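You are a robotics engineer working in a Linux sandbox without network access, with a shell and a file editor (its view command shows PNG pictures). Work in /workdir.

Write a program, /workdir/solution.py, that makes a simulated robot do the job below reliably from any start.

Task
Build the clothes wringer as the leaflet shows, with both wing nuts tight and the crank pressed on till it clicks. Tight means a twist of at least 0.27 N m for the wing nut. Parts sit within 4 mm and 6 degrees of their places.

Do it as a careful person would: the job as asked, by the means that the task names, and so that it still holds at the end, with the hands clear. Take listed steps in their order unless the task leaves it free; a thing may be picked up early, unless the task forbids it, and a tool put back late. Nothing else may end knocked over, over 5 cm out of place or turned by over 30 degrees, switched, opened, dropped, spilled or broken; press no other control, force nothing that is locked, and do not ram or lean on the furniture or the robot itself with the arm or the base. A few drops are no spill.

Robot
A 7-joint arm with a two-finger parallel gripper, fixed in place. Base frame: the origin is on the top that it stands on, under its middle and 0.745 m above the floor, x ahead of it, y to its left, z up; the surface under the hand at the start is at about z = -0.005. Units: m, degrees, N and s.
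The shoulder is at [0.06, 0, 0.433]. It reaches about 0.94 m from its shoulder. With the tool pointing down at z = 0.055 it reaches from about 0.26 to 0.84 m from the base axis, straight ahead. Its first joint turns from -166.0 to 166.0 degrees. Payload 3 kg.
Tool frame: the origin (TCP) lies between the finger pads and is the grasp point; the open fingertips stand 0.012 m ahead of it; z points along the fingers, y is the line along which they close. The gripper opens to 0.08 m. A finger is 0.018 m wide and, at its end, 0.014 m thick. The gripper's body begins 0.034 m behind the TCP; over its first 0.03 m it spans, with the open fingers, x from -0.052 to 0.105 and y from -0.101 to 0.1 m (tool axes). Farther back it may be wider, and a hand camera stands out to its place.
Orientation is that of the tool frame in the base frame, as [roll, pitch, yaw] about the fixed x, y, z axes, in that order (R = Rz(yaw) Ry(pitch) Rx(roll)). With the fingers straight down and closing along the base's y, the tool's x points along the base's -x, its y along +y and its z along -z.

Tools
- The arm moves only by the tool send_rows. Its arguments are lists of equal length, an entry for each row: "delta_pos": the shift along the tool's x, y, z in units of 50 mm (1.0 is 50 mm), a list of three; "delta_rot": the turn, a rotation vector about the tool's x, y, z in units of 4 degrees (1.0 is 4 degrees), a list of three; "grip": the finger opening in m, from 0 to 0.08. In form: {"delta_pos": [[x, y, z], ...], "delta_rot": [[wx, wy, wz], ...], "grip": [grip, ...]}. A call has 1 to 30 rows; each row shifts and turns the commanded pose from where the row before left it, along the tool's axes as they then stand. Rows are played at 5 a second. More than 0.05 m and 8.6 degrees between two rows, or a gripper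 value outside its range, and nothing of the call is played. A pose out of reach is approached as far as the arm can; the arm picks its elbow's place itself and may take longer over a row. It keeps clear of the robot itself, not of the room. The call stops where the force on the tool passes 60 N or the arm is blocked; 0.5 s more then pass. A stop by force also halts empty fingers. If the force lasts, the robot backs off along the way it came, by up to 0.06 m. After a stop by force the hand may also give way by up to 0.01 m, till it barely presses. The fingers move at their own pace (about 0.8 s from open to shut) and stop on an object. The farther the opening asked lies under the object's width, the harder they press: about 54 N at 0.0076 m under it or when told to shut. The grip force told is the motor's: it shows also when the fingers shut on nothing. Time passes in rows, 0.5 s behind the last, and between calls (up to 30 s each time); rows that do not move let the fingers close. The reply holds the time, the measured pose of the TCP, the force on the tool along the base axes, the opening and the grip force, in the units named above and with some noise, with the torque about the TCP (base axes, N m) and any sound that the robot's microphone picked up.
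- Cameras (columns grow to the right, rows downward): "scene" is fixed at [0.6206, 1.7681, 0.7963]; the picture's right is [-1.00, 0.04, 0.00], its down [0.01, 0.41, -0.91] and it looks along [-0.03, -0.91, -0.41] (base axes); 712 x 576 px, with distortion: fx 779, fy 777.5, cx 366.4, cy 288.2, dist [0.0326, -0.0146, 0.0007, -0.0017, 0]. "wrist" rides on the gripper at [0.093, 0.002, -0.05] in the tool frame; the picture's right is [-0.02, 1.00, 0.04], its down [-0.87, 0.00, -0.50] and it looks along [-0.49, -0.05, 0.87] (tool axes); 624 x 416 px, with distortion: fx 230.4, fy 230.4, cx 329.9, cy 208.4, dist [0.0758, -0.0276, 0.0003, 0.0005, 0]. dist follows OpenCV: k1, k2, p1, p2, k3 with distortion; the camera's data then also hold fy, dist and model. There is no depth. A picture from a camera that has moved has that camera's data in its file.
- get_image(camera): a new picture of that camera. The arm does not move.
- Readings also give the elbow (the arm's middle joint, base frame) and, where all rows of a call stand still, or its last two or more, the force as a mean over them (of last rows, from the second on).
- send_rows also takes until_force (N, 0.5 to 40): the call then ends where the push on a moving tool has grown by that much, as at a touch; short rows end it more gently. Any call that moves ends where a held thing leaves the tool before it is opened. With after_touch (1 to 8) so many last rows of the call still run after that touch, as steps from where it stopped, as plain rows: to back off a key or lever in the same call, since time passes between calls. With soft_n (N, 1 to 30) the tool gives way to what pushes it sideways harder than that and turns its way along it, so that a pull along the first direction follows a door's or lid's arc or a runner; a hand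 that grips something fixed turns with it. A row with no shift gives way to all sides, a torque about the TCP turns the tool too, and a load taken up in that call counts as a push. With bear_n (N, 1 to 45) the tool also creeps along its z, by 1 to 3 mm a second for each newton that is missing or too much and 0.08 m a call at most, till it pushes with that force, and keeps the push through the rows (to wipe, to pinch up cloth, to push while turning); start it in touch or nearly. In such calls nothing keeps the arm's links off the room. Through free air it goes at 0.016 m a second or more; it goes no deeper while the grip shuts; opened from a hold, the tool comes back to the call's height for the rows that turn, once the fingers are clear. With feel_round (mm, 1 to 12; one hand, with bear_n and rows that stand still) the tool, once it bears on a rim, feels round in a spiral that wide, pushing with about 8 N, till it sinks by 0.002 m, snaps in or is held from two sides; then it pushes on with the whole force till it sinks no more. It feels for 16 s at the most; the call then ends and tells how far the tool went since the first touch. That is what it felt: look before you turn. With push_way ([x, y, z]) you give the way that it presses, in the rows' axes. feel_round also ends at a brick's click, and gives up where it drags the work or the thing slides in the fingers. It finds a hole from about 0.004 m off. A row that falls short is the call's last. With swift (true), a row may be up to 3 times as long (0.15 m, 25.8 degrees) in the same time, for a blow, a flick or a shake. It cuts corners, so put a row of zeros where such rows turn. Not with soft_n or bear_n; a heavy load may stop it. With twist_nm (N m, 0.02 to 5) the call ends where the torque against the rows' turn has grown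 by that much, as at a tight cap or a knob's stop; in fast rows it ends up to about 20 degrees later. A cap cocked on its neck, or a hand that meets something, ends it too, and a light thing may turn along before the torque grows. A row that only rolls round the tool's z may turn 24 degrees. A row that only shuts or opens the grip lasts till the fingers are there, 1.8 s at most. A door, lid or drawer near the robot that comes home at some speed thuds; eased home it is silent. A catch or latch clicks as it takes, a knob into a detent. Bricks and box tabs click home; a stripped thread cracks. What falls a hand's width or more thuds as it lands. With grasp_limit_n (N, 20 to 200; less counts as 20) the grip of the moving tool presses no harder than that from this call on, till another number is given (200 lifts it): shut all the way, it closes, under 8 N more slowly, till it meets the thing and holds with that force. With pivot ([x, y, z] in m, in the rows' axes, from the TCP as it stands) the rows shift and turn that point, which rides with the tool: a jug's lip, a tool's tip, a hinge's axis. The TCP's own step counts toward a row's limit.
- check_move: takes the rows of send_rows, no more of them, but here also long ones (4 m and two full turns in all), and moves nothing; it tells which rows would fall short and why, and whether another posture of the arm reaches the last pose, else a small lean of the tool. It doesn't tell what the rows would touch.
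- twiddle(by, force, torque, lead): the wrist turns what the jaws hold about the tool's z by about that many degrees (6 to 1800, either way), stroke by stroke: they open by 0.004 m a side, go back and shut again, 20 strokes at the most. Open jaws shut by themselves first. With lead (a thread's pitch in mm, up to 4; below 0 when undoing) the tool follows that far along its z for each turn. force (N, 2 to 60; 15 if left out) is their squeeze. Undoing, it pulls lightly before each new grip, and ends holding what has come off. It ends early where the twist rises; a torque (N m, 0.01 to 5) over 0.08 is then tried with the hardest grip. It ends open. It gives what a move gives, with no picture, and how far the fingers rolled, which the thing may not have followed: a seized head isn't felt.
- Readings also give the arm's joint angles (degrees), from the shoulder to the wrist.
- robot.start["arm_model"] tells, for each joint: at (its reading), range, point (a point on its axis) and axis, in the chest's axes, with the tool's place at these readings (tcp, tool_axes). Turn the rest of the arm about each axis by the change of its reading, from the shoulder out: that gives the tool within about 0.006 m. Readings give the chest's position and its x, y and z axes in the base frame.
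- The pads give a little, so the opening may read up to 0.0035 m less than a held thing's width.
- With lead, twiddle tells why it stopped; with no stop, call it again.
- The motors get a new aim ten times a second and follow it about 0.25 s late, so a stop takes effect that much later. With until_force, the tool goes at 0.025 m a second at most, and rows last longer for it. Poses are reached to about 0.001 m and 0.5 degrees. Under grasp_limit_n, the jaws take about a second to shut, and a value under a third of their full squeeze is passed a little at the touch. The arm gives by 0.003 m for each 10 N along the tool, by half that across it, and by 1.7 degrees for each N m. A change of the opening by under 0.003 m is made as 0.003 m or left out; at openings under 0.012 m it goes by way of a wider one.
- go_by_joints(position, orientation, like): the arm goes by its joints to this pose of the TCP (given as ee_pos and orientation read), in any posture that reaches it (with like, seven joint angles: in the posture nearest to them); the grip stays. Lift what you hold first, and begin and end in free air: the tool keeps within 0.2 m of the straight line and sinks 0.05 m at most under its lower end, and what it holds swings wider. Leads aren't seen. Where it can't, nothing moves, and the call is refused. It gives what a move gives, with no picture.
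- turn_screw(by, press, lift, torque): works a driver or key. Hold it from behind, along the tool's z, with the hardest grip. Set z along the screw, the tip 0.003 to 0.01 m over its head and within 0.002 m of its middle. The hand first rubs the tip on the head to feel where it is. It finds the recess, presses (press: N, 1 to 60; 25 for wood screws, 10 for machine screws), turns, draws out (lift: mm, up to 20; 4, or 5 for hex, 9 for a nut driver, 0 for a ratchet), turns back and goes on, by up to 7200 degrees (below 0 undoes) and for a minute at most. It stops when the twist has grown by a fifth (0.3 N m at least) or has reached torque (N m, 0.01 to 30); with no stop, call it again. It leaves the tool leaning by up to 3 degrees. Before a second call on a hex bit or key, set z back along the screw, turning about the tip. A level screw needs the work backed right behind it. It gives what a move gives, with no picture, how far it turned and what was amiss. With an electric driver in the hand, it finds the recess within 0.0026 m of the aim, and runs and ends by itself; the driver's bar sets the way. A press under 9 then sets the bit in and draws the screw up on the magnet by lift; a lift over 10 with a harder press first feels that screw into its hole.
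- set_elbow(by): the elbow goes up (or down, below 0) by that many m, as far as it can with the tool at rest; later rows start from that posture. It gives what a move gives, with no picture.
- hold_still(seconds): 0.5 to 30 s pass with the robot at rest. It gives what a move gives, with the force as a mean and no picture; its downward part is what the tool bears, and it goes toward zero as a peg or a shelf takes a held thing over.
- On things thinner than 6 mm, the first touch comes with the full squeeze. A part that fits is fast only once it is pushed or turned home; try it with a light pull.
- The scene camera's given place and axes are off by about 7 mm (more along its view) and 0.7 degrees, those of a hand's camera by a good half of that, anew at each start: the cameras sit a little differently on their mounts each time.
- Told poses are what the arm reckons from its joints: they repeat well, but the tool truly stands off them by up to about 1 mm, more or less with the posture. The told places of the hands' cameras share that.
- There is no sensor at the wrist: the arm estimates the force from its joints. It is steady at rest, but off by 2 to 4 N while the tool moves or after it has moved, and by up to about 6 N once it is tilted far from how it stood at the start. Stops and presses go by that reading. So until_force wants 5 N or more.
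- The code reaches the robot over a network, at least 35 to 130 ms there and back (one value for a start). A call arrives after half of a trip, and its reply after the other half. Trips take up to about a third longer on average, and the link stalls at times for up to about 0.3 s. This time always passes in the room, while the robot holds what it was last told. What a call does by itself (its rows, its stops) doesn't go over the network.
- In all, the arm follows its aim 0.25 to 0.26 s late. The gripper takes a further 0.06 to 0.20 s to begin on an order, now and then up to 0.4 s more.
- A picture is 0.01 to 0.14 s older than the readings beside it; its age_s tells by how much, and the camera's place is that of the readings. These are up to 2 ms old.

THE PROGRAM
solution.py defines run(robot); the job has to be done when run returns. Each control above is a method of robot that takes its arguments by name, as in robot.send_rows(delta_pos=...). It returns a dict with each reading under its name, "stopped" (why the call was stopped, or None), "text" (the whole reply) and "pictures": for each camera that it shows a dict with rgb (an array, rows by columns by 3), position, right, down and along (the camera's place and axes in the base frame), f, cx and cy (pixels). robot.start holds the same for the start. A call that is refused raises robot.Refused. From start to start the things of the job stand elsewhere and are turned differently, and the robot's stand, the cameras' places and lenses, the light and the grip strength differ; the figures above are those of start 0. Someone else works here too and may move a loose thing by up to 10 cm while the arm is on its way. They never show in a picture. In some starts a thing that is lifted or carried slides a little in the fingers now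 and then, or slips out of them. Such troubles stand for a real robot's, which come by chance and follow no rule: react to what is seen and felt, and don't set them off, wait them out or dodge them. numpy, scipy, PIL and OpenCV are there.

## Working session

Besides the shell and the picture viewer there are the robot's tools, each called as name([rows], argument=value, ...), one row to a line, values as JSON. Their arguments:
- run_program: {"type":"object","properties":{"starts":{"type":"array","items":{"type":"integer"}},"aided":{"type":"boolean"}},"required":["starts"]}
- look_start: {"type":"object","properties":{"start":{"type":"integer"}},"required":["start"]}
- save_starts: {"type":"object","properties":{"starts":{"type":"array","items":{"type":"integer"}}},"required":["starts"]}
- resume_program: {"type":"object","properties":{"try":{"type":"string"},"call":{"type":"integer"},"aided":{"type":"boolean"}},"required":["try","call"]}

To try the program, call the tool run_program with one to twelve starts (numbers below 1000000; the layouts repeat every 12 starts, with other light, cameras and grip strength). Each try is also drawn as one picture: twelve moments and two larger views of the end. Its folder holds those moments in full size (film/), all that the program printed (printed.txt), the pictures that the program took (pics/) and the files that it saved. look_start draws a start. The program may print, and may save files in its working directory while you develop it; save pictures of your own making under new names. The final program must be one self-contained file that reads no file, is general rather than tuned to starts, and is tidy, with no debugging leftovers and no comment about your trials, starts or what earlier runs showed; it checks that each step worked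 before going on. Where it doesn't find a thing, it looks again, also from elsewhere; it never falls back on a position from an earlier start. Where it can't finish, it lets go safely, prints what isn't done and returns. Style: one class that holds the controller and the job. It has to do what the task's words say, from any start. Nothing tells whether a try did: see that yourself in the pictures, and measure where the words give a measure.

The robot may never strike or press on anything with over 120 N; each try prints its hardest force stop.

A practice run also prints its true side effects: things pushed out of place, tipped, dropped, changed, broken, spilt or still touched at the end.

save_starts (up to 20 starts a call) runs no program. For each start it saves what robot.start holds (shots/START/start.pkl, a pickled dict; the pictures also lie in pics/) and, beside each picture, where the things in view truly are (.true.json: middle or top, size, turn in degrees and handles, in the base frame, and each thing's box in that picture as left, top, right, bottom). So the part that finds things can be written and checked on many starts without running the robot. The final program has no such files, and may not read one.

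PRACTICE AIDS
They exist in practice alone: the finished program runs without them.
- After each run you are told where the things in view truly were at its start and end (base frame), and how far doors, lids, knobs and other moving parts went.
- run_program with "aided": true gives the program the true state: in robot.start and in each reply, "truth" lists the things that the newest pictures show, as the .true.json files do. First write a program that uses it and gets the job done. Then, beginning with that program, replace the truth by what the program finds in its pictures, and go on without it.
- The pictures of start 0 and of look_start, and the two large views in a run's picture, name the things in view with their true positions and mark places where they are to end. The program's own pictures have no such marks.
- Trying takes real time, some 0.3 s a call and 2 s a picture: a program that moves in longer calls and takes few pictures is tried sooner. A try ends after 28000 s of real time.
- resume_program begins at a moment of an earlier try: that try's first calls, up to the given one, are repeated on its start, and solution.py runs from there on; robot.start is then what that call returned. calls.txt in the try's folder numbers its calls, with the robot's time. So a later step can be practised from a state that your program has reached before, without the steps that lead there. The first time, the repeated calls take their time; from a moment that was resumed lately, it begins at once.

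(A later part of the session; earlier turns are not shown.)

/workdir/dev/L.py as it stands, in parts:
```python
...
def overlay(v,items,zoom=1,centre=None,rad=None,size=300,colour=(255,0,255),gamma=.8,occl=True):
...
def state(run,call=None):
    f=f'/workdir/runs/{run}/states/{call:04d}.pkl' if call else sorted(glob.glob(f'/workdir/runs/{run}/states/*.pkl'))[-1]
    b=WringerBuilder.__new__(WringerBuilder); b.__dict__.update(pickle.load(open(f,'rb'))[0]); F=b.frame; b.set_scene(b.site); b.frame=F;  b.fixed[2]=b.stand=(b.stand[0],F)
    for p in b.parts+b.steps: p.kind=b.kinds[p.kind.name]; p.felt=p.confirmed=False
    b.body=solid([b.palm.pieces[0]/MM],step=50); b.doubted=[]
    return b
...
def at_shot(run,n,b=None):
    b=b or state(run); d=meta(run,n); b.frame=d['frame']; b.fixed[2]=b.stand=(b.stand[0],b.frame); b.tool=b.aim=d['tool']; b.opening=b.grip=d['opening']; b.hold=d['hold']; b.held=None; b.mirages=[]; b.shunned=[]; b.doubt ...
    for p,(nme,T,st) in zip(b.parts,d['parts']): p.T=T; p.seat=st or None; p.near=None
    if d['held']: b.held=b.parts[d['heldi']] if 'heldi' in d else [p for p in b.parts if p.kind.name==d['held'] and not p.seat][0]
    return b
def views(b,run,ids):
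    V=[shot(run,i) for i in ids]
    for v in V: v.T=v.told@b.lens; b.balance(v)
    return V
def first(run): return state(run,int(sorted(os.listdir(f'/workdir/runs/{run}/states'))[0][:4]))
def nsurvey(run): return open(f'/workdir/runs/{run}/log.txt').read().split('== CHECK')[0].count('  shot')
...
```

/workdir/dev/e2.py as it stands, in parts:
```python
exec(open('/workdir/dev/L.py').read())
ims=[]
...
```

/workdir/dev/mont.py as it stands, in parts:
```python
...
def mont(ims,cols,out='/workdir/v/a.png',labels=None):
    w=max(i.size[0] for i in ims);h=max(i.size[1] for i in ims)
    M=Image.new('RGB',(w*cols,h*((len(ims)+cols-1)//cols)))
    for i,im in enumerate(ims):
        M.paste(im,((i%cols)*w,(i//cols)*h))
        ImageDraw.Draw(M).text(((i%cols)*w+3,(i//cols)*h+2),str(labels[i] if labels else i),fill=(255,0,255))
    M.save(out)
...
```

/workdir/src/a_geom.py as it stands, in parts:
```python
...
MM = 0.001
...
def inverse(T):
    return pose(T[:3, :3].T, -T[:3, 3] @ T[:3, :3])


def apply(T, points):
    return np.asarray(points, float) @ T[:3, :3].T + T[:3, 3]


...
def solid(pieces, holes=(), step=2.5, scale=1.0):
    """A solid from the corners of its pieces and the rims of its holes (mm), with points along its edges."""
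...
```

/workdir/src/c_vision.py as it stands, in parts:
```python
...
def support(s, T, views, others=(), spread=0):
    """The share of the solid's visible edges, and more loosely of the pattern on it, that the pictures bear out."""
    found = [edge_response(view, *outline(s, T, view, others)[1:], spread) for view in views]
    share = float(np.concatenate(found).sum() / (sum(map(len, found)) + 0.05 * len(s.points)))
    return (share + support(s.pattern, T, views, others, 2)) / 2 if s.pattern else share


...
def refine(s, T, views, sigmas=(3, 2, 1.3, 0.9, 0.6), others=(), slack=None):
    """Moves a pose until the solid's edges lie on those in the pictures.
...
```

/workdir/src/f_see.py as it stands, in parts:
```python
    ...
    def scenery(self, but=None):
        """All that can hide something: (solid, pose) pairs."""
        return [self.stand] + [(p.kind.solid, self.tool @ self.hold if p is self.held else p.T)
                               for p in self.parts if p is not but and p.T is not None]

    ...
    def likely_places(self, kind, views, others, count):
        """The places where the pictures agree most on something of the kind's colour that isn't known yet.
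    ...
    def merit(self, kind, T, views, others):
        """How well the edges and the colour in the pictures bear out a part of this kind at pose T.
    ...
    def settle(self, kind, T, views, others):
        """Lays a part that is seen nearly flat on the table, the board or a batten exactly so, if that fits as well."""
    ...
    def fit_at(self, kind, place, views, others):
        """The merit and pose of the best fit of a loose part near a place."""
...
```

View /workdir/v/a.png

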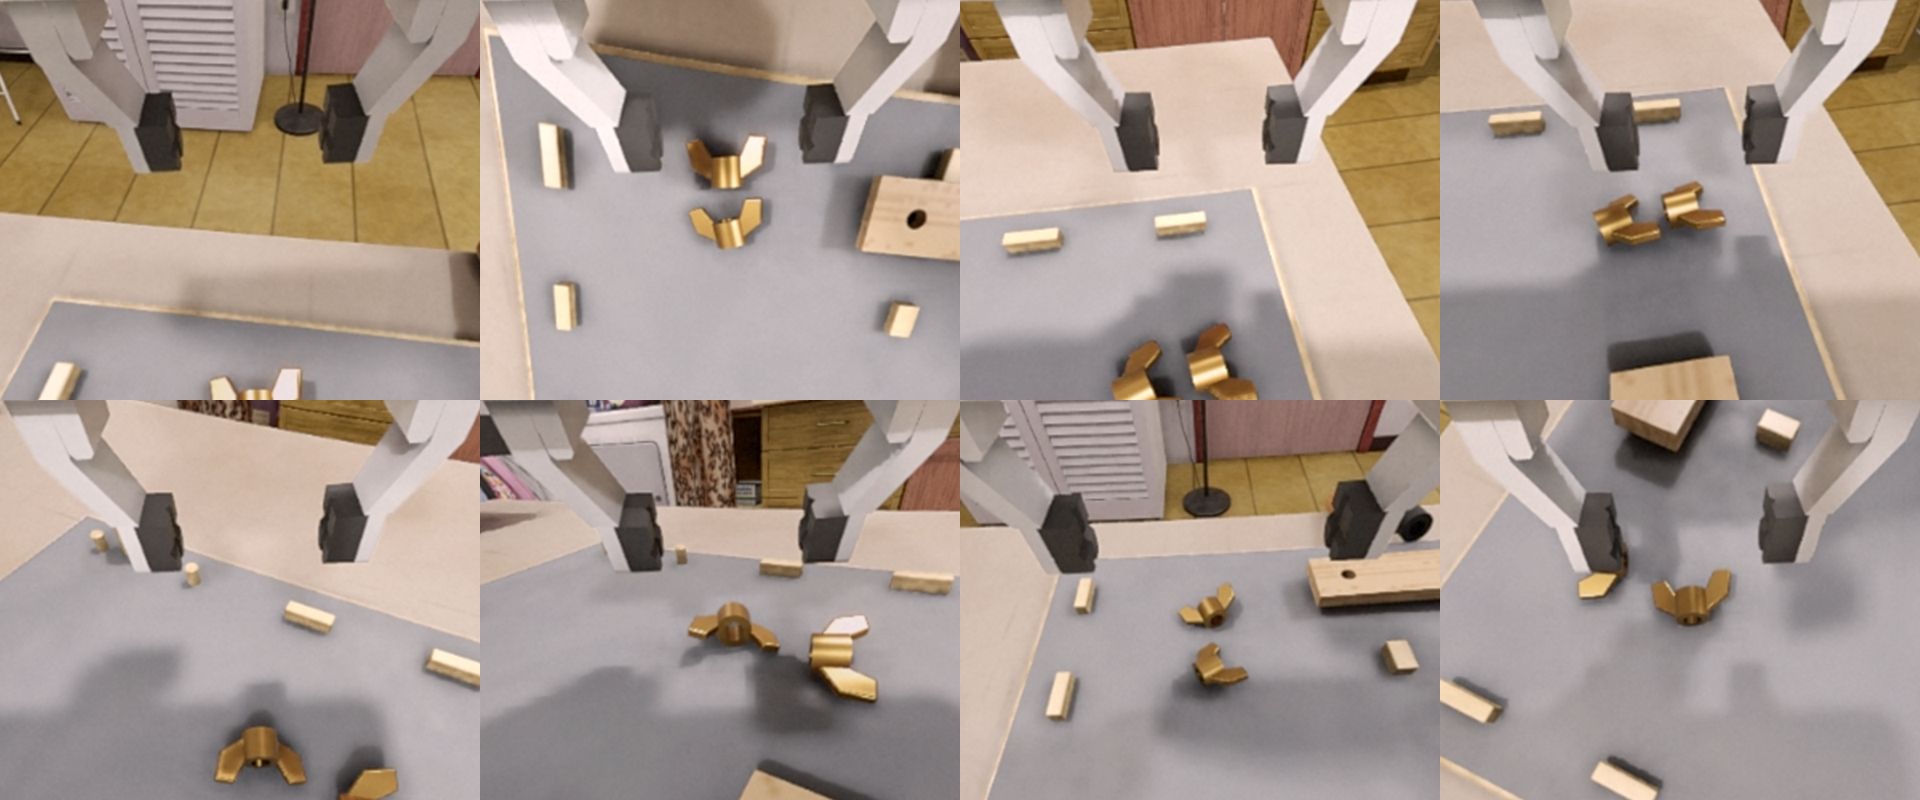

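```bash
cd /workdir && cat src/b_tkinds.py
```

```text
def kit(scale, hand):
    """The kinds of part. rests: which way is down, in the part's axes, and the turn after which it looks the same.

    A washer or a large part lies as its first rest tells, unless it has fallen.
    """
    upright, on_side, still = (-EZ, 180), (EX, 180), (-EZ, 1)
    table = {
        "pan": (1, "blue", pan_shape(), [upright, (EZ, 180), (EY, 360), (EX, 360)]),
        "top roller": (1, "red", roller_shape(118.2), [on_side]),
        "bar": (1, "brown", bar_shape(), [upright, (EY, 360), (unit([0, 0.61, 0.79]), 360)]),
        "drive roller": (1, "pale", roller_shape(DRIVE_END), [(EX, 360)]),
        "shelf": (1, "wood", shelf_shape(), [upright, (EY, 180)]),
        "fork": (2, "red", fork_shape(), [upright, (EX, 360), (EY, 360), (EZ, 180)]),
        "guide": (2, "yellow", tube_shape(10.43, 3.9, 22.8), [still, on_side]),
        "crank": (1, "black and brown", crank_shape(), [(unit([0.21, 0, -1]), 360), (EY, 360), (-EY, 360)]),
        "nut": (2, "brass", nut_shape(), [upright] + [(unit([x, 1, 0]), 360) for x in (0, 0.33, -0.33)]),
        "block": (2, "black", block_shape(), [upright, (EX, 360), (EY, 360)]),
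        "washer": (2, "steel and pale", tube_shape(10.6, 3.9, 3.0), [still, on_side]),
        "spring": (2, "steel", tube_shape(7.1, 4.9, 20.7), [still, on_side])}
    kinds = {}
    for name, (count, colour, shape, rests) in table.items():
        large = np.ptp(np.vstack(shape[0]), axis=0).max() > 100
        s = solid(*shape, step=4 if large else 2, scale=scale)
        clear = [grasp for grasp in grasps(name, scale)
                 if all(gap(piece, (s, np.eye(4)), MM) > 0.8 * MM for piece in hand(grasp.G, grasp.width + 12 * MM))]
        kinds[name] = Record(name=name, count=count, colour=colour, large=large, tube=rests[0] is still, solid=s,
                             rests=rests[:1] if large or name == "washer" else rests, falls=rests, grasps=clear,
                             hunts=0)
    coils = [(circle(6.2, z), side * EZ) for z in (6, 10.3, 14.7) for side in SIDES]
    kinds["spring"].solid.pattern = solid([rod(6.2, 2, 18.7)], coils, step=2, scale=scale)
    thin = kinds["washer"].solid
    thin.left = thin.right = np.sign(thin.points - thin.middle) * EZ
    return kinds


def grasps(name, scale):
    """The ways to hold a kind of part.

    G is the tool's pose in the part's axes as the fingers close, and H once the part is lifted. fits: it may go into
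    its seat so. firm: it sits in the fingers just so. grounded: the fingertips go down till they touch the table.
    """
    found = []

    def add(centre, closing, approach, width, depths, pitches, cost=0.0, roll=0.0, squares=False, **traits):
        base = pose(np.array([cross(closing, approach), closing, approach]).T, np.array(centre) * scale * MM)
        for rank, depth in enumerate(depths):
            for pitch in pitches:
                G, H = (base @ turn(EX, r) @ turn(EY, pitch) @ at_mm(0, 0, -depth)
                        for r in (roll, 0 if squares else roll))
                found.append(Record(G=G, H=H, width=width * scale * MM, cost=cost + 0.4 * rank,
                                    **{"fits": True, "firm": True, "grounded": False, **traits}))

    def add_by_tips(point, under, closing, down, width, leans, cost, **traits):
        """Grasps in which the pads close on a given point with their lowest corners so far under it."""
        for lean in leans:
            tipped, level = turn(closing, lean)[:3, :3], cross(down, closing)
            lowest = point + under * (down + (level / np.tan(np.radians(2 * lean)) if lean else 0))
            corner = 8.7 / scale * np.sign(lean) * (tipped @ level)
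            add(lowest - corner, closing, tipped @ down, width, [12], [0], cost, fits=False, grounded=True, **traits)

    steep, slanted = (0, 8, -8, 16, -16, 24, -24, 31, -31), (38, -38, 45, -45, 52, -52, 60, -60)
    across = (75, -75, 90, -90, 110, -110)
    if name == "pan":
        for x in (0, 16, -16, 24, -24, 32, -32):
            add((x, 0, 15), EY, -EZ, 53.6, [6.5], steep[:3], abs(x) / 50)
        add((0, 0, 6), EY, EZ, 53.6, [6.5], steep, 2, fits=False)
        for side in SIDES:
            add((74, 0, 10.4), side * EY, -EZ, 53.6, [8], slanted + (135, -135, 149, -149), 2, fits=False)
            add((0, -20, 10.4), side * EZ, EY, 20.8, [3], steep[:5], 2, fits=False)
    elif "roller" in name:
        for z in (0, 14, -14, 26, -26):
            for side in SIDES:
                add((0, 0, z), side * EY, EX, 2 * ROLLER_RADIUS, [3], steep, abs(z) / 50)
    elif name == "fork":
        for y in (0, 11, -11):
            add((0, y, 54), EX, -EZ, 23.6, [4, 7], steep, abs(y) / 40)
        add((0, 0, 48), EX, -EZ, 23.6, [4], slanted, 0.5)
        add((0, 0, 48), EY, -EZ, 39.6, [4, 6], slanted, 1)
        for closing, width in ((EX, 23.6), (EY, 39.6)):
            add((0, 0, 30), closing, -EZ, width, [5], across, 1, fits=False)
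            add((0, 0, 12), closing, -EZ, width, [4], (128, -128, 135, -135, 142, -142, 180), 1, fits=False)
    elif name == "block":
        for y in (0, 6, -6, 11, -11):
            add((0, y, 9), EX, -EZ, 23.6, [5, 8], steep if y else steep + slanted, abs(y) / 40)
        add((0, 0, 8), EY, -EZ, 39.6, [5, 7], steep + slanted, 3)
        for closing, width in ((EX, 23.6), (EY, 39.6)):
            add((0, 0, 7), closing, -EZ, width, [6], across + (135, -135, 160, -160), 1, fits=False)
    elif name in ("spring", "guide"):
        width, depths = (15, [4, 7, 10, 12]) if name == "spring" else (20.9, [3, 7.5, 10])
        add((0, 0, 14), EY, -EZ, width, depths, steep + slanted)
        add((0, 0, 11), EY, -EZ, width, [7], across[:4], 1, fits=False)
        add((0, 0, 11), EZ, EX, 20.7 if name == "spring" else 22.8, [7], steep[:1], 3, fits=False)
    elif name == "washer":
        add((0, 0, 1.5), EY, -EZ, 21.2, [8, 9.5], steep[:3])
        add((0, 0, 1.5), EY, -EZ, 21.2, [12.5], steep[:1], 2, grounded=True)
        add_by_tips(EZ * 3, 1.5, EY, -EZ, 21.2, (10, -10, 20, -20, 30, -30), 3)
    elif name == "bar":
        for x in (0, 18, -18, 34, -34):
            add((x, 0, 22), EY, -EZ, 16.2, [6.5, 9], steep, abs(x) / 25)
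            for roll in (10, -10):
                add((x, 0, 22), EY, -EZ, 17.2, [9, 11, 13], steep, 2.5 + abs(x) / 25, roll, True, fits=False)
            for roll in (14, -14, 20, -20, 25, -25):
                _, closing, up = turn(EX, roll)[:3, :3].T
                edge = np.array([x, -27.6 * np.sign(roll), 17.5 * abs(closing[2]) / scale + 0.7])
                reach = (np.array([x, 8.1 * np.sign(roll), 26.5]) - edge) @ closing
                add_by_tips(edge + closing * reach / 2, 0, closing, -up, abs(reach), (0, 12, -12, 24, -24),
                            abs(roll) / 3, firm=False)
        for side in SIDES:
            for roll in (0, 18, -18, 26, -26):
                add((0, -20, 5.7), side * EZ, EY, 11.4 + abs(roll) / 8, [4], steep[:5], 2 + abs(roll) / 10, roll, True,
                    fits=False)
        for x in (0, 62, -62, 82, -82, 102, -102):
            add((x, 0, 6), EY, -EZ, 55.2, [9, 13], steep[:1] + steep[3:] + slanted[:4], 2 + abs(x) / 25, fits=False)
    elif name == "nut":
        add((0, 0, 8), EY, -EZ, 14.9, [6], steep[:5])
        add((0, 0, 19), EX, -EZ, 37.7, [2], steep[:5], 1)
        for tips in unit([[x, y, 0] for x in SIDES for y in (0, 0.3, -0.3)]):
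            for down in (cross(EZ, tips), cross(tips, EZ)):
                add_by_tips(EZ * 18 + down * 4, 1.5, tips, down, 37.7 - 3 * abs(tips[1]), (0, 20, -20) + slanted[:6], 1)
    elif name == "shelf":
        for x in (0, 20, -20, 36, -36):
            for roll in (14, -14, 0):
                add((x, 0, 4.2), EY, -EZ, 35.3 if roll else 34.3, [7.5, 9.5], steep[:5], abs(x) / 25, roll)
        for x in (0, 35, -35, 58, -58, 78, -78):
            add_by_tips(np.array([x, 0, 5.7]), 4.2, EY, -EZ, 34.3, (0, 15, -15, 30, -30, 45, -45), 2 + abs(x) / 25)
            for side in SIDES:
                add((x, -11, 4.2), side * EZ, EY, 8.4, [4], steep[:5], 1 + abs(x) / 25, fits=False)
    elif name == "crank":
        for side in SIDES:
            add((0, 0, 12), side * EY, -EZ, 19.4, [3, 6], (24, 31, 38, 45, 52, -24, -31, -38, -45, -52))
            for closing in (EX, EY):
                add((37, 0, 50), side * closing, -EZ, 16.7, [4, 8], (0, 16, -16) + slanted + across, 1, fits=False)
            add((37, 0, 50), side * EX, -EZ, 16.7, [9.5], (42, -42), 1.5, fits=False)
            for up in SIDES:
                add((3, 0, 9.45), side * EZ, up * EY, 18.9, [4], (0, 16, -16), 2, fits=False)
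    return found


def pinches(s, T):
    """Ways to pinch a part from above however it lies, deepest first. It may turn between the pads."""
    points, found = apply(T, s.points), []
    flat = np.ptp(points[:, 2]) < 6 * MM
    for heading in range(0, 360, 15):
        for aside in (0, 5, -5):
            over = shift(points.mean(0)) @ turn(EZ, heading) @ turn(EY, 180) @ at_mm(aside, 0, 0)
            x, y, _ = apply(inverse(over), points).T
            low, high = (end(y[np.abs(x) < 10 * MM]) for end in (np.min, np.max))
            beside = [x[beyond] for beyond in (y < low - MM, y > high + MM) if beyond.any()]
            wedged = any(sides.min() < 0 < sides.max() for sides in beside)
            if high - low > 0.066 or wedged:
                continue
            middle = inverse(T) @ over @ shift(EY * (low + high) / 2)
            found += [Record(G=(G := middle @ turn(EY, pitch) @ at_mm(0, 0, -depth)), H=G, width=high - low,
                             cost=(depth / 7) ** 3 + abs(aside) / 5 + len(beside) + (abs(pitch) > 40),
                             fits=False, firm=False, grounded=flat and depth > 10)
                      for pitch in (0, 20, -20, 38, -38, 50, -50) for depth in (5, 7.5, 10, 12.5)]
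    return sorted(found, key=lambda grasp: grasp.cost)


def lookalikes(kind, T):
    """The poses in which a part looks as it does at T; a round one that lies is turned with its x about down."""
    if not kind.tube and "roller" not in kind.name:
        return [T] if kind.name == "crank" else [T, T @ turn(EZ, 180)]
    flip = about(kind.solid.middle, turn(EX, 180))
    if abs(T[2, 2]) > 0.7:
        return [(T if T[2, 2] > 0 else T @ flip) @ turn(EZ, a) for a in range(0, 360, 15)]
    T = T @ turn(EZ, np.degrees(np.arctan2(-T[2, 1], -T[2, 0])))
    ends = [T] if kind.name == "drive roller" else [T, T @ flip]
    return [P @ turn(EZ, a) for P in ends for a in (0, 10, -10, 20, -20)]


def unspun(kind, T, like):
    """The pose T, but for a round part without the turn about its own axis that sets it apart from the other pose."""
    if not kind.tube and "roller" not in kind.name:
        return T
    return pose(swing(like[:3, 2], T[:3, 2])[:3, :3] @ like[:3, :3], T[:3, 3])


def backward(T):
    """The way up for the tool at T that keeps to the plane of the pads."""
    return unit(EZ - T[:3, 1] * T[2, 1])


def outward(T):
    """The way along the pads that leads away from the robot's plinth, for a tool that stands beside it; else zero."""
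    way = unit(T[:3, 3] * [1, 1, 0]) * (np.abs(T[:2, 3]).max() < 0.25)
    return way - T[:3, 1] * (T[:3, 1] @ way)


def backed(T, length):
    """The tool's pose on the way to or from a grasp, so far above it."""
    return shift(backward(T) * length + outward(T) * max(0, length - 14 * MM)) @ T
```

```bash
cd /workdir && cat src/g_plan.py
```

```text
    # ------------------------------------------------------------ planning

    def hand(self, T, opening):
        """The palm and both fingers as (solid, pose) pairs."""
        out = shift(EY * opening / 2)
        return [(self.palm, T), (self.finger, T @ out), (self.finger, T @ np.diag([-1, -1, 1, 1]) @ out)]

    def obstacles(self, but=None):
        return self.fixed + self.scenery(but)[1:]

    def strain(self, T):
        """How awkward tool poses are for the arm; infinite where they can't be taken."""
        arm, lean = self.posture(T), np.degrees(np.arccos(np.clip(-T[..., 2, 2], -1, 1)))
        cost = (lean / 60 + 3 * ramp(np.abs(arm.roll), 130, 180) ** 2 + 6 * ramp(arm.bend, 25, -25) ** 2
                + 2 * arm.aside ** 2 + 2 * ramp(arm.spare, 0.04, 0.005) ** 2 + 3 * ramp(arm.spare, 0.39, 0.425))
        return np.where((lean < 72) & (arm.spare > 0.005) & (arm.spare < 0.425) & (arm.bend > -25), cost, np.inf)

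    def crowding(self, T, opening, things):
        """How tight the hand stands among things; infinite where it touches them."""
        arm, cost = self.posture(T), 0.0
        wrist = (self.wrist, shift(arm.wrist) @ swing(EZ, arm.axis))
        pairs = [(wrist, thing) for thing in things] + [((self.body, T), self.keep_out)]
        if any(gap(*pair, FREE_AIR) < FREE_AIR for pair in pairs):
            return np.inf
        for piece, least, ample in zip(self.hand(T, opening), (2.5, 0.4, 0.4), (10, 4, 4)):
            for thing in things:
                room = gap(piece, thing, ample * MM) / MM
                if room < least:
                    return np.inf
                on_floor = piece[0] is self.finger and (thing is self.table or thing is self.board)
                cost += (0.1 if on_floor else 1.2) * ((ample - room) / (ample - least)) ** 2
        return cost

    def room(self, T):
        """How far the hand and what it holds keep from everything at tool pose T, up to the width of free air."""
        moving = self.hand(T, max(self.grip, self.opening))
        moving += [(self.held.kind.solid, T @ self.hold)] if self.held else []
        things = self.obstacles(self.held) + [self.keep_out]
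        return min(gap(piece, thing, FREE_AIR) for thing in things for piece in moving)

    def way_out(self, T):
        """The nearest pose in free air that the tool reaches from T in a straight line, or None."""
        least = min(self.room(T) - 0.5 * MM, 2 * MM)
        ahead, front = self.frame[:3, 0], -self.frame[:3, 1]
        for way in (unit(backward(T) + outward(T)), backward(T), -T[:3, 2], unit(front + EZ / 3), unit(ahead + EZ / 3),
                    unit(EZ / 3 - front)):
            for length in np.arange(0, 0.17, 0.005):
                room = self.room(P := shift(way * length) @ T)
                if room < least:
                    break
                over = (raised(P, up) for up in np.arange(0.015, 0.21 - P[2, 3], 0.015))
                if room >= FREE_AIR and all(self.room(Q) > 6 * MM for Q in over):
                    return P
        return None

    def route(self, start, end):
        """Poses that lead from one pose in free air to another: up as far as needed, across, and down."""
        ends = [[T] + [raised(T, z - T[2, 3]) for z in HEIGHTS if z > T[2, 3] + 0.01] for T in (start, end)]
        lowest = self.floors[1] + min(0.1, norm((end - start)[:2, 3]))
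        ways = sorted(([a, b] for a in ends[0] for b in ends[1] if min(a[2, 3], b[2, 3]) > lowest),
                      key=lambda way: way[0][2, 3] + way[1][2, 3])
        for by_front in (False, True):
            for way in ways:
                if by_front:
                    heading = np.mean([self.lean_and_heading(T)[1] for T in way])
                    front = shift(np.r_[self.spot(170, -140, 0)[:2, 3], max(T[2, 3] for T in way)])
                    way.insert(1, front @ turn(EZ, heading) @ turn(EY, 180))
                poses = [T for a, b in zip(way, way[1:]) for T in self.between(a, b, 0.02, 10)]
                arm = self.posture(np.array(poses))
                if arm.spare.min() > 0.002 and arm.bend.min() > min(0, arm.bend[0] - 5, arm.bend[-1] - 5) and all(
                        self.room(T) > FREE_AIR - MM for first in (2, 0, 3, 1) for T in poses[first::4]):
                    return way
        return None

    def travel(self, goal):
        """Goes to a tool pose, over and around things and feeling its way in; tells whether the tool arrived."""
        start, end = self.way_out(self.aim), self.way_out(goal)
        if start is None:
            log("NO WAY OUT")  # DEV
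            self.feel(raised(self.tool, max(0, self.frame[2, 3] + 0.25 - self.tool[2, 3])), 10)
            start = self.aim
        way = None if end is None else self.route(start, end)
        log("travel", apply(inverse(self.frame), goal[:3, 3]) / MM, way and [int(T[2, 3] / MM) for T in way], end is None)  # DEV
        if way is None:
            return False
        way = [start] + way + [end]
        way = [b for a, b in zip([self.aim] + way, way) if not np.allclose(a, b)] or [end]
        return self.move(*way, rest=1) and (np.allclose(end, goal) or self.feel(goal, 10) < 3 * MM)

    def seat_goals(self, seat):
        """Where a part may be let go for a seat: in it, or a little above, from where it slides home."""
        return [Record(T=about(raised(T, drop * MM)[:3, 3], turn(self.frame[:3, 0], tilt)) @ raised(T, drop * MM),
                       seat=seat, drop=drop * MM, tilt=tilt, cost=drop / 6 + tilt / 8)
                for T in lookalikes(seat.kind, seat.T) for drop in seat.drops for tilt in seat.tilts]

    def berths(self, part, things):
        """Poses in which a part can rest on free places of the board."""
        kind, s = part.kind, part.kind.solid
        points = np.array([self.spot(x, y, BOARD_TOP)[:3, 3]
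                           for x in range(-340, 380, 20) for y in range(-180, 60, 20)])
        room = np.min([distance(other, apply(inverse(P), points + EZ * 5 * MM)) for other, P in things[2:]], axis=0)
        beside = distance(self.stand[0], apply(inverse(self.frame), points))
        costs = (4 * ramp(room, 0.08, 0) ** 2 + 2 * ramp(beside, 0.13, 0.05)
                 + np.linalg.norm(points - part.T[:3, 3], axis=1) + 6 * np.abs(np.linalg.norm(points, axis=1) - 0.6))
        rests = [(T, period) for down, period in kind.rests
                 if (size := np.ptp(apply(T := resting(s, down), s.corners), axis=0)).min() > 0.2 * size[2]]
        chosen, found = [], []
        for k in np.argsort(costs):
            if len(chosen) < 3 + 3 * kind.large and all(norm(points[k] - points[other]) > 0.07 for other in chosen):
                chosen.append(k)
                poses = [shift(points[k]) @ turn(EZ, a) @ T for T, period in rests for a in range(0, period, 30)]
                found += [(costs[k] + 3 * (T[2, 2] < 0.9), T) for T in poses
                          if all(gap((s, T), thing, 0.01) >= 0.01 for thing in things[2:])]
        if kind.name == "shelf":
            found += [(0.0, T) for T in (self.spot(*SHELF_REST) @ at_mm(x, 0, 0) for x in (0, 20, -20))
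                      if all(gap((s, T), thing, 0.005) >= 0.005 for thing in things[4:])]
        return found

    def berth_goals(self, kind, T, cost):
        """Where a part may be let go to rest at T: there, or tipped so little that it settles there."""
        s, goals = kind.solid, []
        if kind.large:
            tilts = [(EX, 62)] + [(EY, 72), (EY, 80)] * (kind.name == "pan") if len(kind.rests) > 1 else []
        else:
            axes = [EY] if kind.tube else [EY, EX]
            tilts = [(axis, tilt) for tilt in ((8,) if s.half[2] > 0.02 else (9, 18)) for axis in axes]
        for P in lookalikes(kind, T):
            goals += [Record(T=raised(P, up * MM), rest=T, seat=None, drop=up * MM, cost=cost + up) for up in (0, 3)]
            for tipped in [P @ turn(axis, side * tilt) for axis, tilt in tilts for side in SIDES if T[2, 2] > 0.99]:
                corner = s.corners[apply(tipped, s.corners)[:, 2].argmin()]
                goals.append(Record(T=shift(apply(P, corner) - apply(tipped, corner)) @ tipped, rest=T, seat=None,
                                    drop=0.0, cost=cost + min(turn_between(P, tipped) / 8, 3)))
        return goals

    def appraise(self, grasp, option, things):
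        """What the tightness of taking or letting go a part by a grasp adds to the cost; notes the best opening."""
        T = option.T @ (grasp.H if hasattr(option, "seat") else grasp.G)
        alike = [P for P in self.shunned if norm((T - P)[:3, 3]) < 0.03 and abs(T[:3, 1] @ P[:3, 1]) > 0.95]
        same = sum(norm((T - P)[:3, 3]) < 0.01 and turn_between(T, P) < 18 for P in alike)
        shut = self.crowding(T, grasp.width, things) + len(alike) + (0, 4, np.inf)[min(2, same)]
        if shut == np.inf or hasattr(option, "seat"):
            return shut if shut == np.inf else (shut + self.crowding(T, grasp.width + LET_GO, things)) / 2
        cost, option.opening = min((extra + self.crowding(T, grasp.width + more, things), grasp.width + more)
                                   for more, extra in ((12 * MM, 0), (6 * MM, 0.5)))
        return shut + cost

    def plan(self, part, goals, things, berths=()):
        """The first move on the cheapest way to bring a part to one of the goals, if need be by way of berths.

        Places and grasps are the nodes of a graph; its edges are checked for room only once they lie on the best path.
        """
        kind, grasps = part.kind, part.kind.grasps
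        if self.held:
            grasps = [Record(G=inverse(self.hold), H=inverse(self.hold), width=self.opening, cost=0, fits=True)]
        takes = [[Record(T=P, cost=5) for P in lookalikes(kind, T)] for T in [part.T] + [T for _, T in berths]] + [[]]
        puts = [[]] + [self.berth_goals(kind, T, cost) for cost, T in berths] + [goals]
        end, edges = len(puts) - 1, {}
        for place in range(end + 1):
            for options, way in ((takes[place], 1), (puts[place], -1)):
                holds = np.array([grasp.G if way > 0 else grasp.H for grasp in grasps])
                tools = np.array([option.T for option in options]).reshape(-1, 1, 4, 4) @ holds
                lowest = (tools[..., 2, :3] @ self.palm.corners.T).min(-1) + tools[..., 2, 3]
                costs = np.where(lowest > self.floors[int(0 < place < end)] + 2 * MM, self.strain(tools), np.inf)
                suited = [grasp.fits or not (place == end and goals[0].seat) for grasp in grasps]
                for k, g in np.argwhere((costs < np.inf) & suited):
                    cost = costs[k, g] + options[k].cost + (grasps[g].cost if way > 0 else 0.1)
                    edges.setdefault((place, end + 1 + g)[::way], []).append([cost, False, options[k]])
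        if self.held:
            edges[0, end + 1] = [[1, True, Record(T=None, opening=None)]]
        weights = np.zeros((end + 1 + len(grasps),) * 2)
        for edge, options in edges.items():
            options.sort(key=lambda option: option[0])
            weights[edge] = options[0][0]
        weights = csr_matrix(weights)
        while True:
            costs, before = dijkstra(weights, indices=0, return_predecessors=True)
            if costs[end] == np.inf:
                return None
            nodes = [end]
            while nodes[0]:
                nodes.insert(0, before[nodes[0]])
            path = list(zip(nodes, nodes[1:]))
            edge = next((edge for edge in path[:1] + path[:0:-1] if not edges[edge][0][1]), None)
            if edge is None:
                take, put = (edges[edge][0][2] for edge in path[:2])
                return Record(part=part, cost=costs[end], grasp=grasps[nodes[1] - end - 1], T=take.T,
                              moves=len(path) // 2,  # DEV
                              opening=take.opening, goal=put)
            cost, _, option = edges[edge][0]
            option = Record(**vars(option))
            edges[edge][0] = [cost + self.appraise(grasps[max(edge) - end - 1], option, things), True, option]
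            edges[edge].sort(key=lambda option: option[0])
            weights[edge] = edges[edge][0][0]

    def plan_step(self, seat):
        """The best next move for a seat, with any of the loose parts of its kind that have been seen."""
        goals, plans = self.seat_goals(seat), []
        for roundabout in (False, True):
            for part in self.loose(seat.kind):
                things = self.obstacles(part)
                plans.append(self.plan(part, goals, things, self.berths(part, things) if roundabout else ()))
            best = min(filter(None, plans), key=lambda plan: plan.cost, default=None)
            if best and best.cost < 20:
                break
        return best

    def plan_aside(self, part, *away_from):
        """The best move that brings a part to another, free place, and well away from the given things."""
        things = self.obstacles(part)
        goals = [goal for cost, T in self.berths(part, things) if part is self.held or norm((T - part.T)[:2, 3]) > 0.05
                 if all(gap((part.kind.solid, T), thing, 0.055) >= 0.055 for thing in away_from)
                 for goal in self.berth_goals(part.kind, T, cost)]
        if part is self.held and part.kind.large:
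            goals.append(Record(T=part.T, rest=part.T, seat=None, drop=0.0, cost=0.0))
        return self.plan(part, goals, things) if goals else None

    def plan_pinch(self, part):
        """A move that gets a small part out of a spot or a lie in which none of its grasps has room.

        If it can be, the part is tipped toward the nearest of its rests; a washer on its edge so that it falls flat.
        """
        if part.kind.large:
            return None
        s, things, best = part.kind.solid, self.obstacles(part), None
        now, rest = -part.T[2, :3], nearest_rest(part.kind, part.T) @ part.T[:3, :3]
        downs = [(0, rest), (1, unit(rest + now)), (8, now)]
        if part.kind.name == "washer" and abs(part.T[2, 2]) < 0.2:
            downs = [(0, unit(0.32 * EZ + now))]
        places = np.unique([apply(T, s.middle)[:2].round(4) for _, T in self.berths(part, things)], axis=0)
        rests = [(cost, shift(np.r_[place, self.floors[1]]) @ turn(EZ, a) @ resting(s, down))
                 for place in places if norm(place - part.T[:2, 3]) > 0.03
                 for a in range(0, 360, 45) for cost, down in downs]
        goals = [Record(T=raised(T, up * MM), rest=T, seat=None, drop=up * MM, cost=cost + up / 3)
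                 for cost, T in rests for up in (0, 4, 8)]
        poses = np.array([goal.T for goal in goals]).reshape(-1, 4, 4)
        for grasp in pinches(s, part.T):
            take, cost = Record(T=part.T), grasp.cost + self.strain(part.T @ grasp.G)
            bound = best.cost if best else np.inf
            if cost < bound and (cost := cost + self.appraise(grasp, take, things)) < bound:
                costs = cost + self.strain(poses @ grasp.G) + [goal.cost for goal in goals]
                best = next((Record(part=part, cost=costs[k], grasp=grasp, goal=goals[k], **vars(take))
                             for k in np.argsort(costs)
                             if costs[k] < bound and self.appraise(grasp, goals[k], things) < 3), best)
        return best

    def plan_clearing(self, part):
        """A move that takes away a loose neighbour of a part, the nearest that can be taken."""
        hemmed = (part.kind.solid, part.T)
        near = [(gap(hemmed, (other.kind.solid, other.T), 0.05), k)
                for k, other in enumerate(self.parts) if other is not part and not other.seat and other.T is not None]
        plans = (self.plan_aside(self.parts[k], hemmed) for room, k in sorted(near) if room < 0.05)
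        return next(filter(None, plans), None)

    def within_reach(self, kind, T, things):
        """Whether any grasp of a part at pose T has room among the things."""
        return any(self.strain(P @ grasp.G) < 6 and self.appraise(grasp, Record(T=P), things) < np.inf
                   for P in lookalikes(kind, T) for grasp in kind.grasps)

    def plan_drag(self, part):
        """Where the shut fingertips can bear on a part that can't be grasped, and a way to draw it that frees it."""
        def clear(way):
            return all(gap((s, shift(way * u + EZ * 3 * MM) @ part.T), thing, MM) > 0
                       for u in (0.3, 0.6, 1) for thing in things)

        def drawback(way):
            return abs(norm(middle + way) - 0.6) - self.within_reach(part.kind, shift(way) @ part.T, things)

        s, things = part.kind.solid, self.obstacles(part)
        points, middle = apply(part.T, s.points), apply(part.T, s.middle)
        ways = (turn(EZ, a)[:3, 0] * length for length in (0.06, 0.03) for a in range(0, 360, 30))
        ways = sorted(filter(clear, ways), key=drawback)
        spots = (points + unit(middle - points) * 8 * MM)[::len(points) // 60 + 1]
        spots[:, 2] = [points[np.linalg.norm((points - spot)[:, :2], axis=1) < 0.02, 2].max() for spot in spots]
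        tools = np.array([shift(spot + EZ * 9 * MM * np.sin(np.radians(abs(lean))))
                          @ turn(EZ, heading) @ turn(EY, 180 + lean) @ at_mm(0, 0, -12)
                          for spot in spots for heading in range(0, 360, 30) for lean in (0, 20, -20, 40, -40)])
        costs = self.strain(tools) + 4 * np.linalg.norm(tools[:, :2, 3] - middle[:2], axis=1) / s.radius
        best = [tools[k] for k in np.argsort(costs)[:200] if costs[k] < np.inf]
        return next(((T, way) for way in ways[:6] for T in best
                     if all(self.strain(P) + self.crowding(P, 0, things) < np.inf for P in (T, shift(way) @ T))), None)

    def plan_next(self, seat):
        """The next move toward filling a seat, or None."""
        others = (way(part) for way in (self.plan_aside, self.plan_pinch, self.plan_clearing)
                  for part in self.loose(seat.kind))
        return self.plan_step(seat) or next(filter(None, others), None)

    def seats(self):
        """The leaflet's steps: each part's place, how far above it the part meets its guides, and how to let go."""
        def seat(name, T, entry, drops=(0,), tilts=(0,)):
            return Record(kind=self.kinds[name], T=T, entry=entry * self.scale * MM, drops=drops, tilts=tilts,
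                          done=False, missed=False)

        axle, along = SILL_TOP + 12.6 + SHAFT_RADIUS, turn(EY, 90)
        block, washer = SILL_TOP + 61.6, POST_TOP + BAR_THICK
        ends, studs = [(s * POST_X, 0) for s in SIDES], [(s * POST_X, -s * STUD_Y) for s in SIDES]
        return ([seat("pan", self.spot(0, 0, 10.2), 5.5)]
                + [seat("fork", self.spot(*xy, SILL_TOP), POST_TOP - SILL_TOP, range(0, 40, 3)) for xy in ends]
                + [seat("drive roller", self.spot(0, 0, axle) @ along, block - axle + SHAFT_RADIUS),
                   seat("top roller", self.spot(0, 0, axle + 2 * ROLLER_RADIUS) @ along, 10)]
                + [seat("block", self.spot(*xy, block), POST_TOP - block, range(0, 30, 2)) for xy in ends]
                + [seat("spring", self.spot(*xy, block + 14.3), 9.5, (0, 1.5, 3)) for xy in ends]
                + [seat("bar", self.spot(0, 0, POST_TOP), STUD_TOP - POST_TOP)]
                + [seat("washer", self.spot(*xy, washer), STUD_TOP - washer, (1, 3, 5, 7)) for xy in studs]
                + [seat("nut", self.spot(*xy, STUD_TOP - 7.2), 7.2) for xy in studs]
                + [seat("shelf", self.spot(0, PIN_Y, PIN_FOOT), PIN_TOP - PIN_FOOT, (21,), range(14, 30, 2))]
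                + [seat("guide", self.spot(s * PIN_X, PIN_Y, PIN_FOOT + 8.4), PIN_TOP - PIN_FOOT - 8.4, (0, 2, 4, 6))
                   for s in SIDES]
                + [seat("crank", self.spot(DRIVE_END - 17, 0, axle) @ along, 19)])
```

```bash
cd /workdir && cat dev/t_sv.py; cat src/d_find.py; cat > dev/e1.py <<'E'
exec(open('/workdir/dev/L.py').read())
for run,name in (('051_start307','nut'),('051_start309','shelf'),('049_start85','bar')):
    b=first(run); V=views(b,run,range(1,nsurvey(run)+1)); k=b.kinds[name]
    print(run,[(p.kind.name,(apply(inverse(b.site),p.T[:3,3])/MM).round()) for p in b.parts if p.kind is k and p.T is not None])
    order=list(b.kinds)
    for p in b.parts:
        if order.index(p.kind.name)>=order.index(name): p.T=None
    others=b.scenery()
    for pl in b.likely_places(k,V,others,18 if not k.large else 6):
        m,T=b.fit_at(k,pl,V,others)
        print('  ',(apply(inverse(b.site),pl)/MM).round(),round(m,2),T is not None and (b.terms,(apply(inverse(b.site),T[:3,3])/MM).round()))
E
python dev/e1.py
```

```text
from L import *
for run in sys.argv[1:]:
    b=first(run); old=[(p.kind.name,p.T) for p in b.parts]; b.mirages=[]; b.rounds=0
    V=views(b,run,range(1,nsurvey(run)+1))
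    for p in b.parts: p.T=None
    t=time.time(); ms=[]
    for kind in b.kinds.values():
        b.search(kind,V); ms.append(kind.name[:3]+':'+'/'.join(f'{f[0]:.2f}'[1:] for f in b.found[:kind.count+1]))
    tr=[x for i in range(1,nsurvey(run)+1) for x in meta(run,i)['truth'] or []]
    out=[]
    for p in b.parts:
        if p.T is None: out.append('MISSING '+p.kind.name); continue
        c=apply(p.T,p.kind.solid.middle)
        d=min([norm((c-np.array(x['centre']))[:2]) for x in tr if nm(x)==p.kind.name] or [0])
        d2=min([norm(c-apply(T,p.kind.solid.middle)) for n,T in old if n==p.kind.name and T is not None] or [1])
        if max(d,d2)>.003: out.append(f'{p.kind.name} true{d/MM:.0f} old{d2/MM:.0f}')
    print(run,round(time.time()-t),out,' '.join(ms),flush=True)


def calibrate(views, frame, scale, lens, sigmas):
    """Fits the frame's pose, the kit's size and the true seat of the hand's camera to the frame and the pads."""
    spreads = np.r_[[20 * MM] * 3, np.radians([0.02, 0.02, 10]), [3 * MM] * 3, np.radians([0.25] * 3), 0.02]
    hold = np.diag(spreads ** -2.0)
    for sigma in sigmas:
        s, rows = solid(*frame_shape(), step=4, scale=scale), []
        for view in views:
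            view.T = view.told @ lens
            whole = Record(**{**vars(view), "free": np.ones_like(view.free)})
            marks, along = pad_marks(view.opening)
            pads = edge_pixels(whole, apply(view.tool, marks), along @ view.tool[:3, :3].T)
            for seen, faint, fixed in ((outline(s, frame, view), 12, 1), (pads, 30, 0)):
                if len(seen[0]):
                    e = edge_terms(view, *seen, sigma, faint)
                    arm, sight, axes = e.points - frame[:3, 3], e.points - view.T[:3, 3], view.T[:3, :3]
                    rows.append((np.c_[e.gain * fixed, np.cross(arm, e.gain) * fixed, -e.gain @ axes,
                                       -np.cross(sight, e.gain) @ axes, np.sum(arm * e.gain, 1) * fixed],
                                 e.place, e.trust))
        J, place, trust = (np.vstack(column) for column in zip(*rows))
        gone = np.r_[0, 0, 0, rotvec(swing(EZ, frame[:3, 2])), lens[:3, 3], rotvec(lens), 0]
        x = np.zeros(13)
        for _ in range(6):
            weight, offset = match_steps(place, trust, J @ x, sigma)
            weight = weight / sigma ** 2
            x = np.linalg.solve((J.T * weight) @ J + hold, J.T @ (weight * offset) - hold @ gone)
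        frame = shift(x[:3]) @ about(frame[:3, 3], pose(rotation(x[3:6]), 0)) @ frame
        lens, scale = lens @ pose(rotation(x[9:12]), x[6:9]), scale * (1 + x[12])
    for view in views:
        view.T = view.told @ lens
    return frame, scale, lens


def views_of(place, radius, views, count=5):
    """The nearest views that show most of a ball."""
    rim = place + np.array([EX, EY, -EX, -EY, 0 * EZ]) * min(radius * 0.7, 0.025)
    shown = [v for v in views
             if in_sight(v, project(v, rim)).sum() >= 4 and norm(v.T[:3, 3] - place) < 0.35 + 2 * radius]
    return sorted(shown, key=lambda v: norm(v.T[:3, 3] - place))[:count]


def polish(s, starts, views, others, worth):
    """The pose of most worth reached from the given ones, also by tipping the best of them or sliding it along."""
    def fitted(T):
        T = refine(s, T, views, (2.5, 2, 1.5, 1, 0.7), others)
        return worth(T), T

    best = max(map(fitted, starts), key=lambda found: found[0])
    for _ in range(3):
        T = best[1]
        arms = np.ptp(s.corners, axis=0)
        tipped = [T @ about(s.middle, turn(axis, sign * min(16, 0.9 / np.delete(arms, k).max())))
                  for k, axis in enumerate(np.eye(3)) for sign in SIDES]
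        along = np.outer(np.linspace(-0.2, 0.2, 61) * arms.max(), T[:3, arms.argmax()])
        slid = best_shift(s, T, views, along, 2, others, 300)[1]
        other = max(map(fitted, tipped + [slid]), key=lambda found: found[0])
        settled, best = other[0] < best[0] + 0.015, max(best, other, key=lambda found: found[0])
        if settled:
            break
    return best[1]


def resting(s, down):
    """The pose of a solid that lies over the origin with the given direction down."""
    T = swing(down, -EZ)
    return shift(-np.r_[apply(T, s.middle)[:2], apply(T, s.corners)[:, 2].min()]) @ T


def rough_poses(kind, place, views, others, reach, floors):
    """Scored poses, best first, of a part that rests near a place on one of the floors (heights)."""
    s, found = kind.solid, []
    step = 4 * MM if kind.large else 2 * MM
    shifts = grid(reach, step, floors)
    leaning = [(unit([0, 1, -1]), 360)] if kind.large and len(kind.rests) > 1 else []
    for down, period in kind.rests + leaning:
        lying = resting(s, down)
        for heading in range(0, period, 5 if kind.large else 12):
            T = shift(place * [1, 1, 0] + EZ * np.mean(floors)) @ turn(EZ, heading) @ lying
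            found.append(best_shift(s, T, views, shifts - EZ * np.mean(floors), 3 if kind.large else 2, others, 40))
    return sorted(found, key=lambda f: -f[0])


def nearest_rest(kind, T):
    """The direction that would point down if the part lay in the rest that is nearest to its pose."""
    downs = [down for down, _ in kind.rests]
    if kind.tube or "roller" in kind.name:
        downs = [unit(-T[2, :3] * (np.abs(down) if down[2] else 1 - EZ)) for down in downs]
    return T[:3, :3] @ max(downs + [down * [-1, -1, 1] for down in downs], key=lambda down: -T[2, :3] @ down)


def sight_frame(view):
    """The rough pose of the frame, the green thing on the table, in one view; None if it doesn't show."""
    s = solid(*frame_shape(), step=5)
    r, g, b = np.moveaxis(np.log(cv2.GaussianBlur(view.rgb.astype(np.float32), (0, 0), 1) + 8), 2, 0)
    eye, places = view.T[:3, 3], []
    for green, blue in ((0.3, -0.08), (0.3, 0.08), (0.18, 0.0), (0.4, 0.25)):
        _, _, stats, centres = cv2.connectedComponentsWithStats(((g - r > green) & (b - g < blue)).astype(np.uint8))
        for k in np.argsort(-stats[1:, 4])[:4] + 1:
            ray = view.T[:3, :3] @ camera_rays(view, centres[k])[0]
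            place = (eye + ray * (0.04 - eye[2]) / ray[2]) * [1, 1, 0.1]
            new = all(norm(place - other) > 0.04 for other in places)
            if new and ray[2] < 0 and 0.3 < norm(place) < 0.85 and stats[k, 4] > 80:
                places.append(place)
    shifts = grid(0.11, 0.006)
    rough = sorted((best_shift(s, shift(place) @ turn(EZ, a), [view], shifts, 3, most=150)
                    for place in places for a in range(0, 360, 4)), key=lambda f: -f[0])
    fits = [refine(s, best_shift(s, T, [view], shifts / 3, 3, most=150)[1], [view], (5, 4, 3, 2, 1.3),
                   slack=(np.eye(3), (50, 50, 3, 0.02, 0.02, 30))) for _, T in rough[:12]]
    score, frame = max(((support(s, T, [view]), T) for T in fits), key=lambda f: f[0], default=(0, None))
    return frame if score > 0.33 else None
051_start307 [('nut', array([ 287., -256.,   -3.]))]
   [ 436. -254.   17.] 0.27 ((0.22, 0.96, 0.75), array([ 439., -263.,   -4.]))
   [ 276. -250.   17.] 0.49 ((0.33, 0.68, 0.32), array([ 287., -256.,   -3.]))
   [-116. -254.   17.] 0.27 ((0.2, 0.91, 0.63), array([-122., -269.,   -3.]))
   [-264. -254.   17.] 0.26 ((0.2, 0.85, 0.61), array([-308., -268.,   -3.]))
   [ 400. -254.   17.] 0.17 ((0.1, 0.89, 0.64), array([ 388., -267.,   -3.]))
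   [-588.   78.   17.] 0.0 False
   [ 284. -146.   17.] 0.66 ((0.41, 0.63, 0.0), array([ 284., -138.,    7.]))
   [-348. -254.   17.] 0.0 False
   [-192. -254.   17.] 0.31 ((0.26, 0.85, 0.66), array([-216., -266.,    1.]))
   [ 320. -254.   17.] 0.19 ((0.12, 0.87, 0.59), array([ 332., -269.,   11.]))
   [ -20. -254.   17.] 0.19 ((0.1, 0.46, 0.48), array([ -34., -280.,   -3.]))
   [  92. -254.   17.] 0.19 ((0.14, 0.69, 0.51), array([  85., -270.,  -10.]))
   [-588. -186.   17.] 0.0 False
   [-588. -250.   17.] 0.0 False
   [-588. -122.   17.] 0.0 False
   [-552. -254.   17.] 0.0 False
   [-532. -254.   17.] 0.0 False
   [-452. -250.   17.] 0.0 False
051_start309 []
   [-580. -118.   24.] 0.0 False
   [-580. -202.   24.] 0.0 False
   [-128. -250.   24.] 0.05 ((0.13, 0.1, 0.41), array([ -87., -244.,   -4.]))
   [-304. -250.   24.] 0.0 False
   [-580.   26.   24.] 0.0 False
   [ 156. -178.   24.] 0.91 ((0.79, 0.53, 0.03), array([ 159., -172.,    8.]))
049_start85 []
   [ 284. -238.   24.] 0.13 ((0.18, 0.28, 0.47), array([ 240., -235.,   -7.]))
   [ 520. -242.   24.] 0.38 ((0.25, 0.95, 0.42), array([ 478., -294.,  -12.]))
   [564. -14.  24.] 0.48 ((0.34, 0.89, 0.35), array([623.,   0., -13.]))
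   [-340.  -18.   24.] 0.79 ((0.66, 0.49, 0.0), array([-357.,  -84.,    7.]))
   [ -60. -250.   24.] 0.21 ((0.37, 0.0, 0.22), array([-101., -212.,    2.]))
   [320.  30.  24.] 0.0 False
```

```bash
cd /workdir && cat > dev/e2.py <<'E'
exec(open('/workdir/dev/L.py').read())
run='051_start307'; b=state(run); ims=[]
for ids in ((91,92),(98,99),(132,133),(139,140)):
    at_shot(run,ids[1],b); V=views(b,run,ids); p=[p for p in b.parts if p.kind.name=='nut' and p.T is not None][0]; k=p.kind; T=p.T; others=b.scenery(p)
    fr=refine(k.solid,T,V,(4,3,2,1.3,.9,.6),others+b.ground,(np.eye(3),(3,3,2,4,4,6)))
    for n,P in (('T',T),('free',fr),('s free',b.settle(k,fr,V,others+b.ground)),('s T',b.settle(k,T,V,others+b.ground))):
        print(ids,n,(P-T)[:3,3]/MM,round(b.merit(k,P,V,others),2),b.terms,[round(support(k.solid,P,[v],others),2) for v in V],round((apply(P,k.solid.corners)[:,2].min()-b.floors[1])/MM,1))
    for v in V:
        for P in (T,fr): ims.append(overlay(v,[(k.solid,P)],centre=T[:3,3],rad=.04,size=330))
mont(ims,4)
E
python dev/e2.py; cat dev/mont.py
```

```text
(91, 92) T [0. 0. 0.] 0.3 (0.22, 0.32, 0.0) [0.21, 0.21] 0.1
(91, 92) free [ 0.57  2.2  -5.01] 0.66 (0.57, 0.35, 0.0) [0.55, 0.52] -5.0
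(91, 92) s free [ 0.57  2.2  -5.01] 0.66 (0.57, 0.35, 0.0) [0.55, 0.52] -5.0
(91, 92) s T [ 0.23  2.74 -0.1 ] 0.55 (0.47, 0.32, 0.0) [0.44, 0.44] -0.0
(98, 99) T [0. 0. 0.] 0.57 (0.49, 0.33, 0.0) [0.49, 0.41] -0.0
(98, 99) free [ 0.91 -0.26 -3.8 ] 0.64 (0.55, 0.35, 0.0) [0.53, 0.49] -3.9
(98, 99) s free [ 0.91 -0.26 -3.8 ] 0.64 (0.55, 0.35, 0.0) [0.53, 0.49] -3.9
(98, 99) s T [ 0.59 -0.04 -0.01] 0.59 (0.5, 0.34, 0.0) [0.46, 0.49] -0.0
(132, 133) T [0. 0. 0.] 0.59 (0.53, 0.3, 0.04) [0.49, 0.5] 0.1
(132, 133) free [ 0.45 -0.03 -4.38] 0.66 (0.59, 0.32, 0.03) [0.57, 0.55] -4.3
(132, 133) s free [ 0.45 -0.03 -4.38] 0.66 (0.59, 0.32, 0.03) [0.57, 0.55] -4.3
(132, 133) s T [ 0.21  0.03 -0.13] 0.59 (0.52, 0.3, 0.04) [0.48, 0.51] -0.0
(139, 140) T [0. 0. 0.] 0.55 (0.49, 0.29, 0.06) [0.5, 0.42] -0.0
(139, 140) free [ 0.84 -0.06 -3.41] 0.64 (0.57, 0.3, 0.04) [0.56, 0.52] -3.5
(139, 140) s free [ 0.84 -0.06 -3.41] 0.64 (0.57, 0.3, 0.04) [0.56, 0.52] -3.5
(139, 140) s T [ 0.45 -0.12  0.  ] 0.58 (0.52, 0.29, 0.05) [0.5, 0.48] -0.0
import sys,pickle
from PIL import Image, ImageDraw
def mont(ims,cols,out='/workdir/v/a.png',labels=None):
    w=max(i.size[0] for i in ims);h=max(i.size[1] for i in ims)
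    M=Image.new('RGB',(w*cols,h*((len(ims)+cols-1)//cols)))
    for i,im in enumerate(ims):
        M.paste(im,((i%cols)*w,(i//cols)*h))
        ImageDraw.Draw(M).text(((i%cols)*w+3,(i//cols)*h+2),str(labels[i] if labels else i),fill=(255,0,255))
    M.save(out)
if __name__=='__main__':
    S=pickle.load(open(f'runs/{sys.argv[1]}/shots.pkl','rb'))
    idx=list(eval(sys.argv[2]))
    mont([Image.fromarray(S[i]['pic']['rgb']).rotate(180 if S[i]['cam']=='wrist' else 0) for i in idx],int(sys.argv[3]),labels=idx)
```

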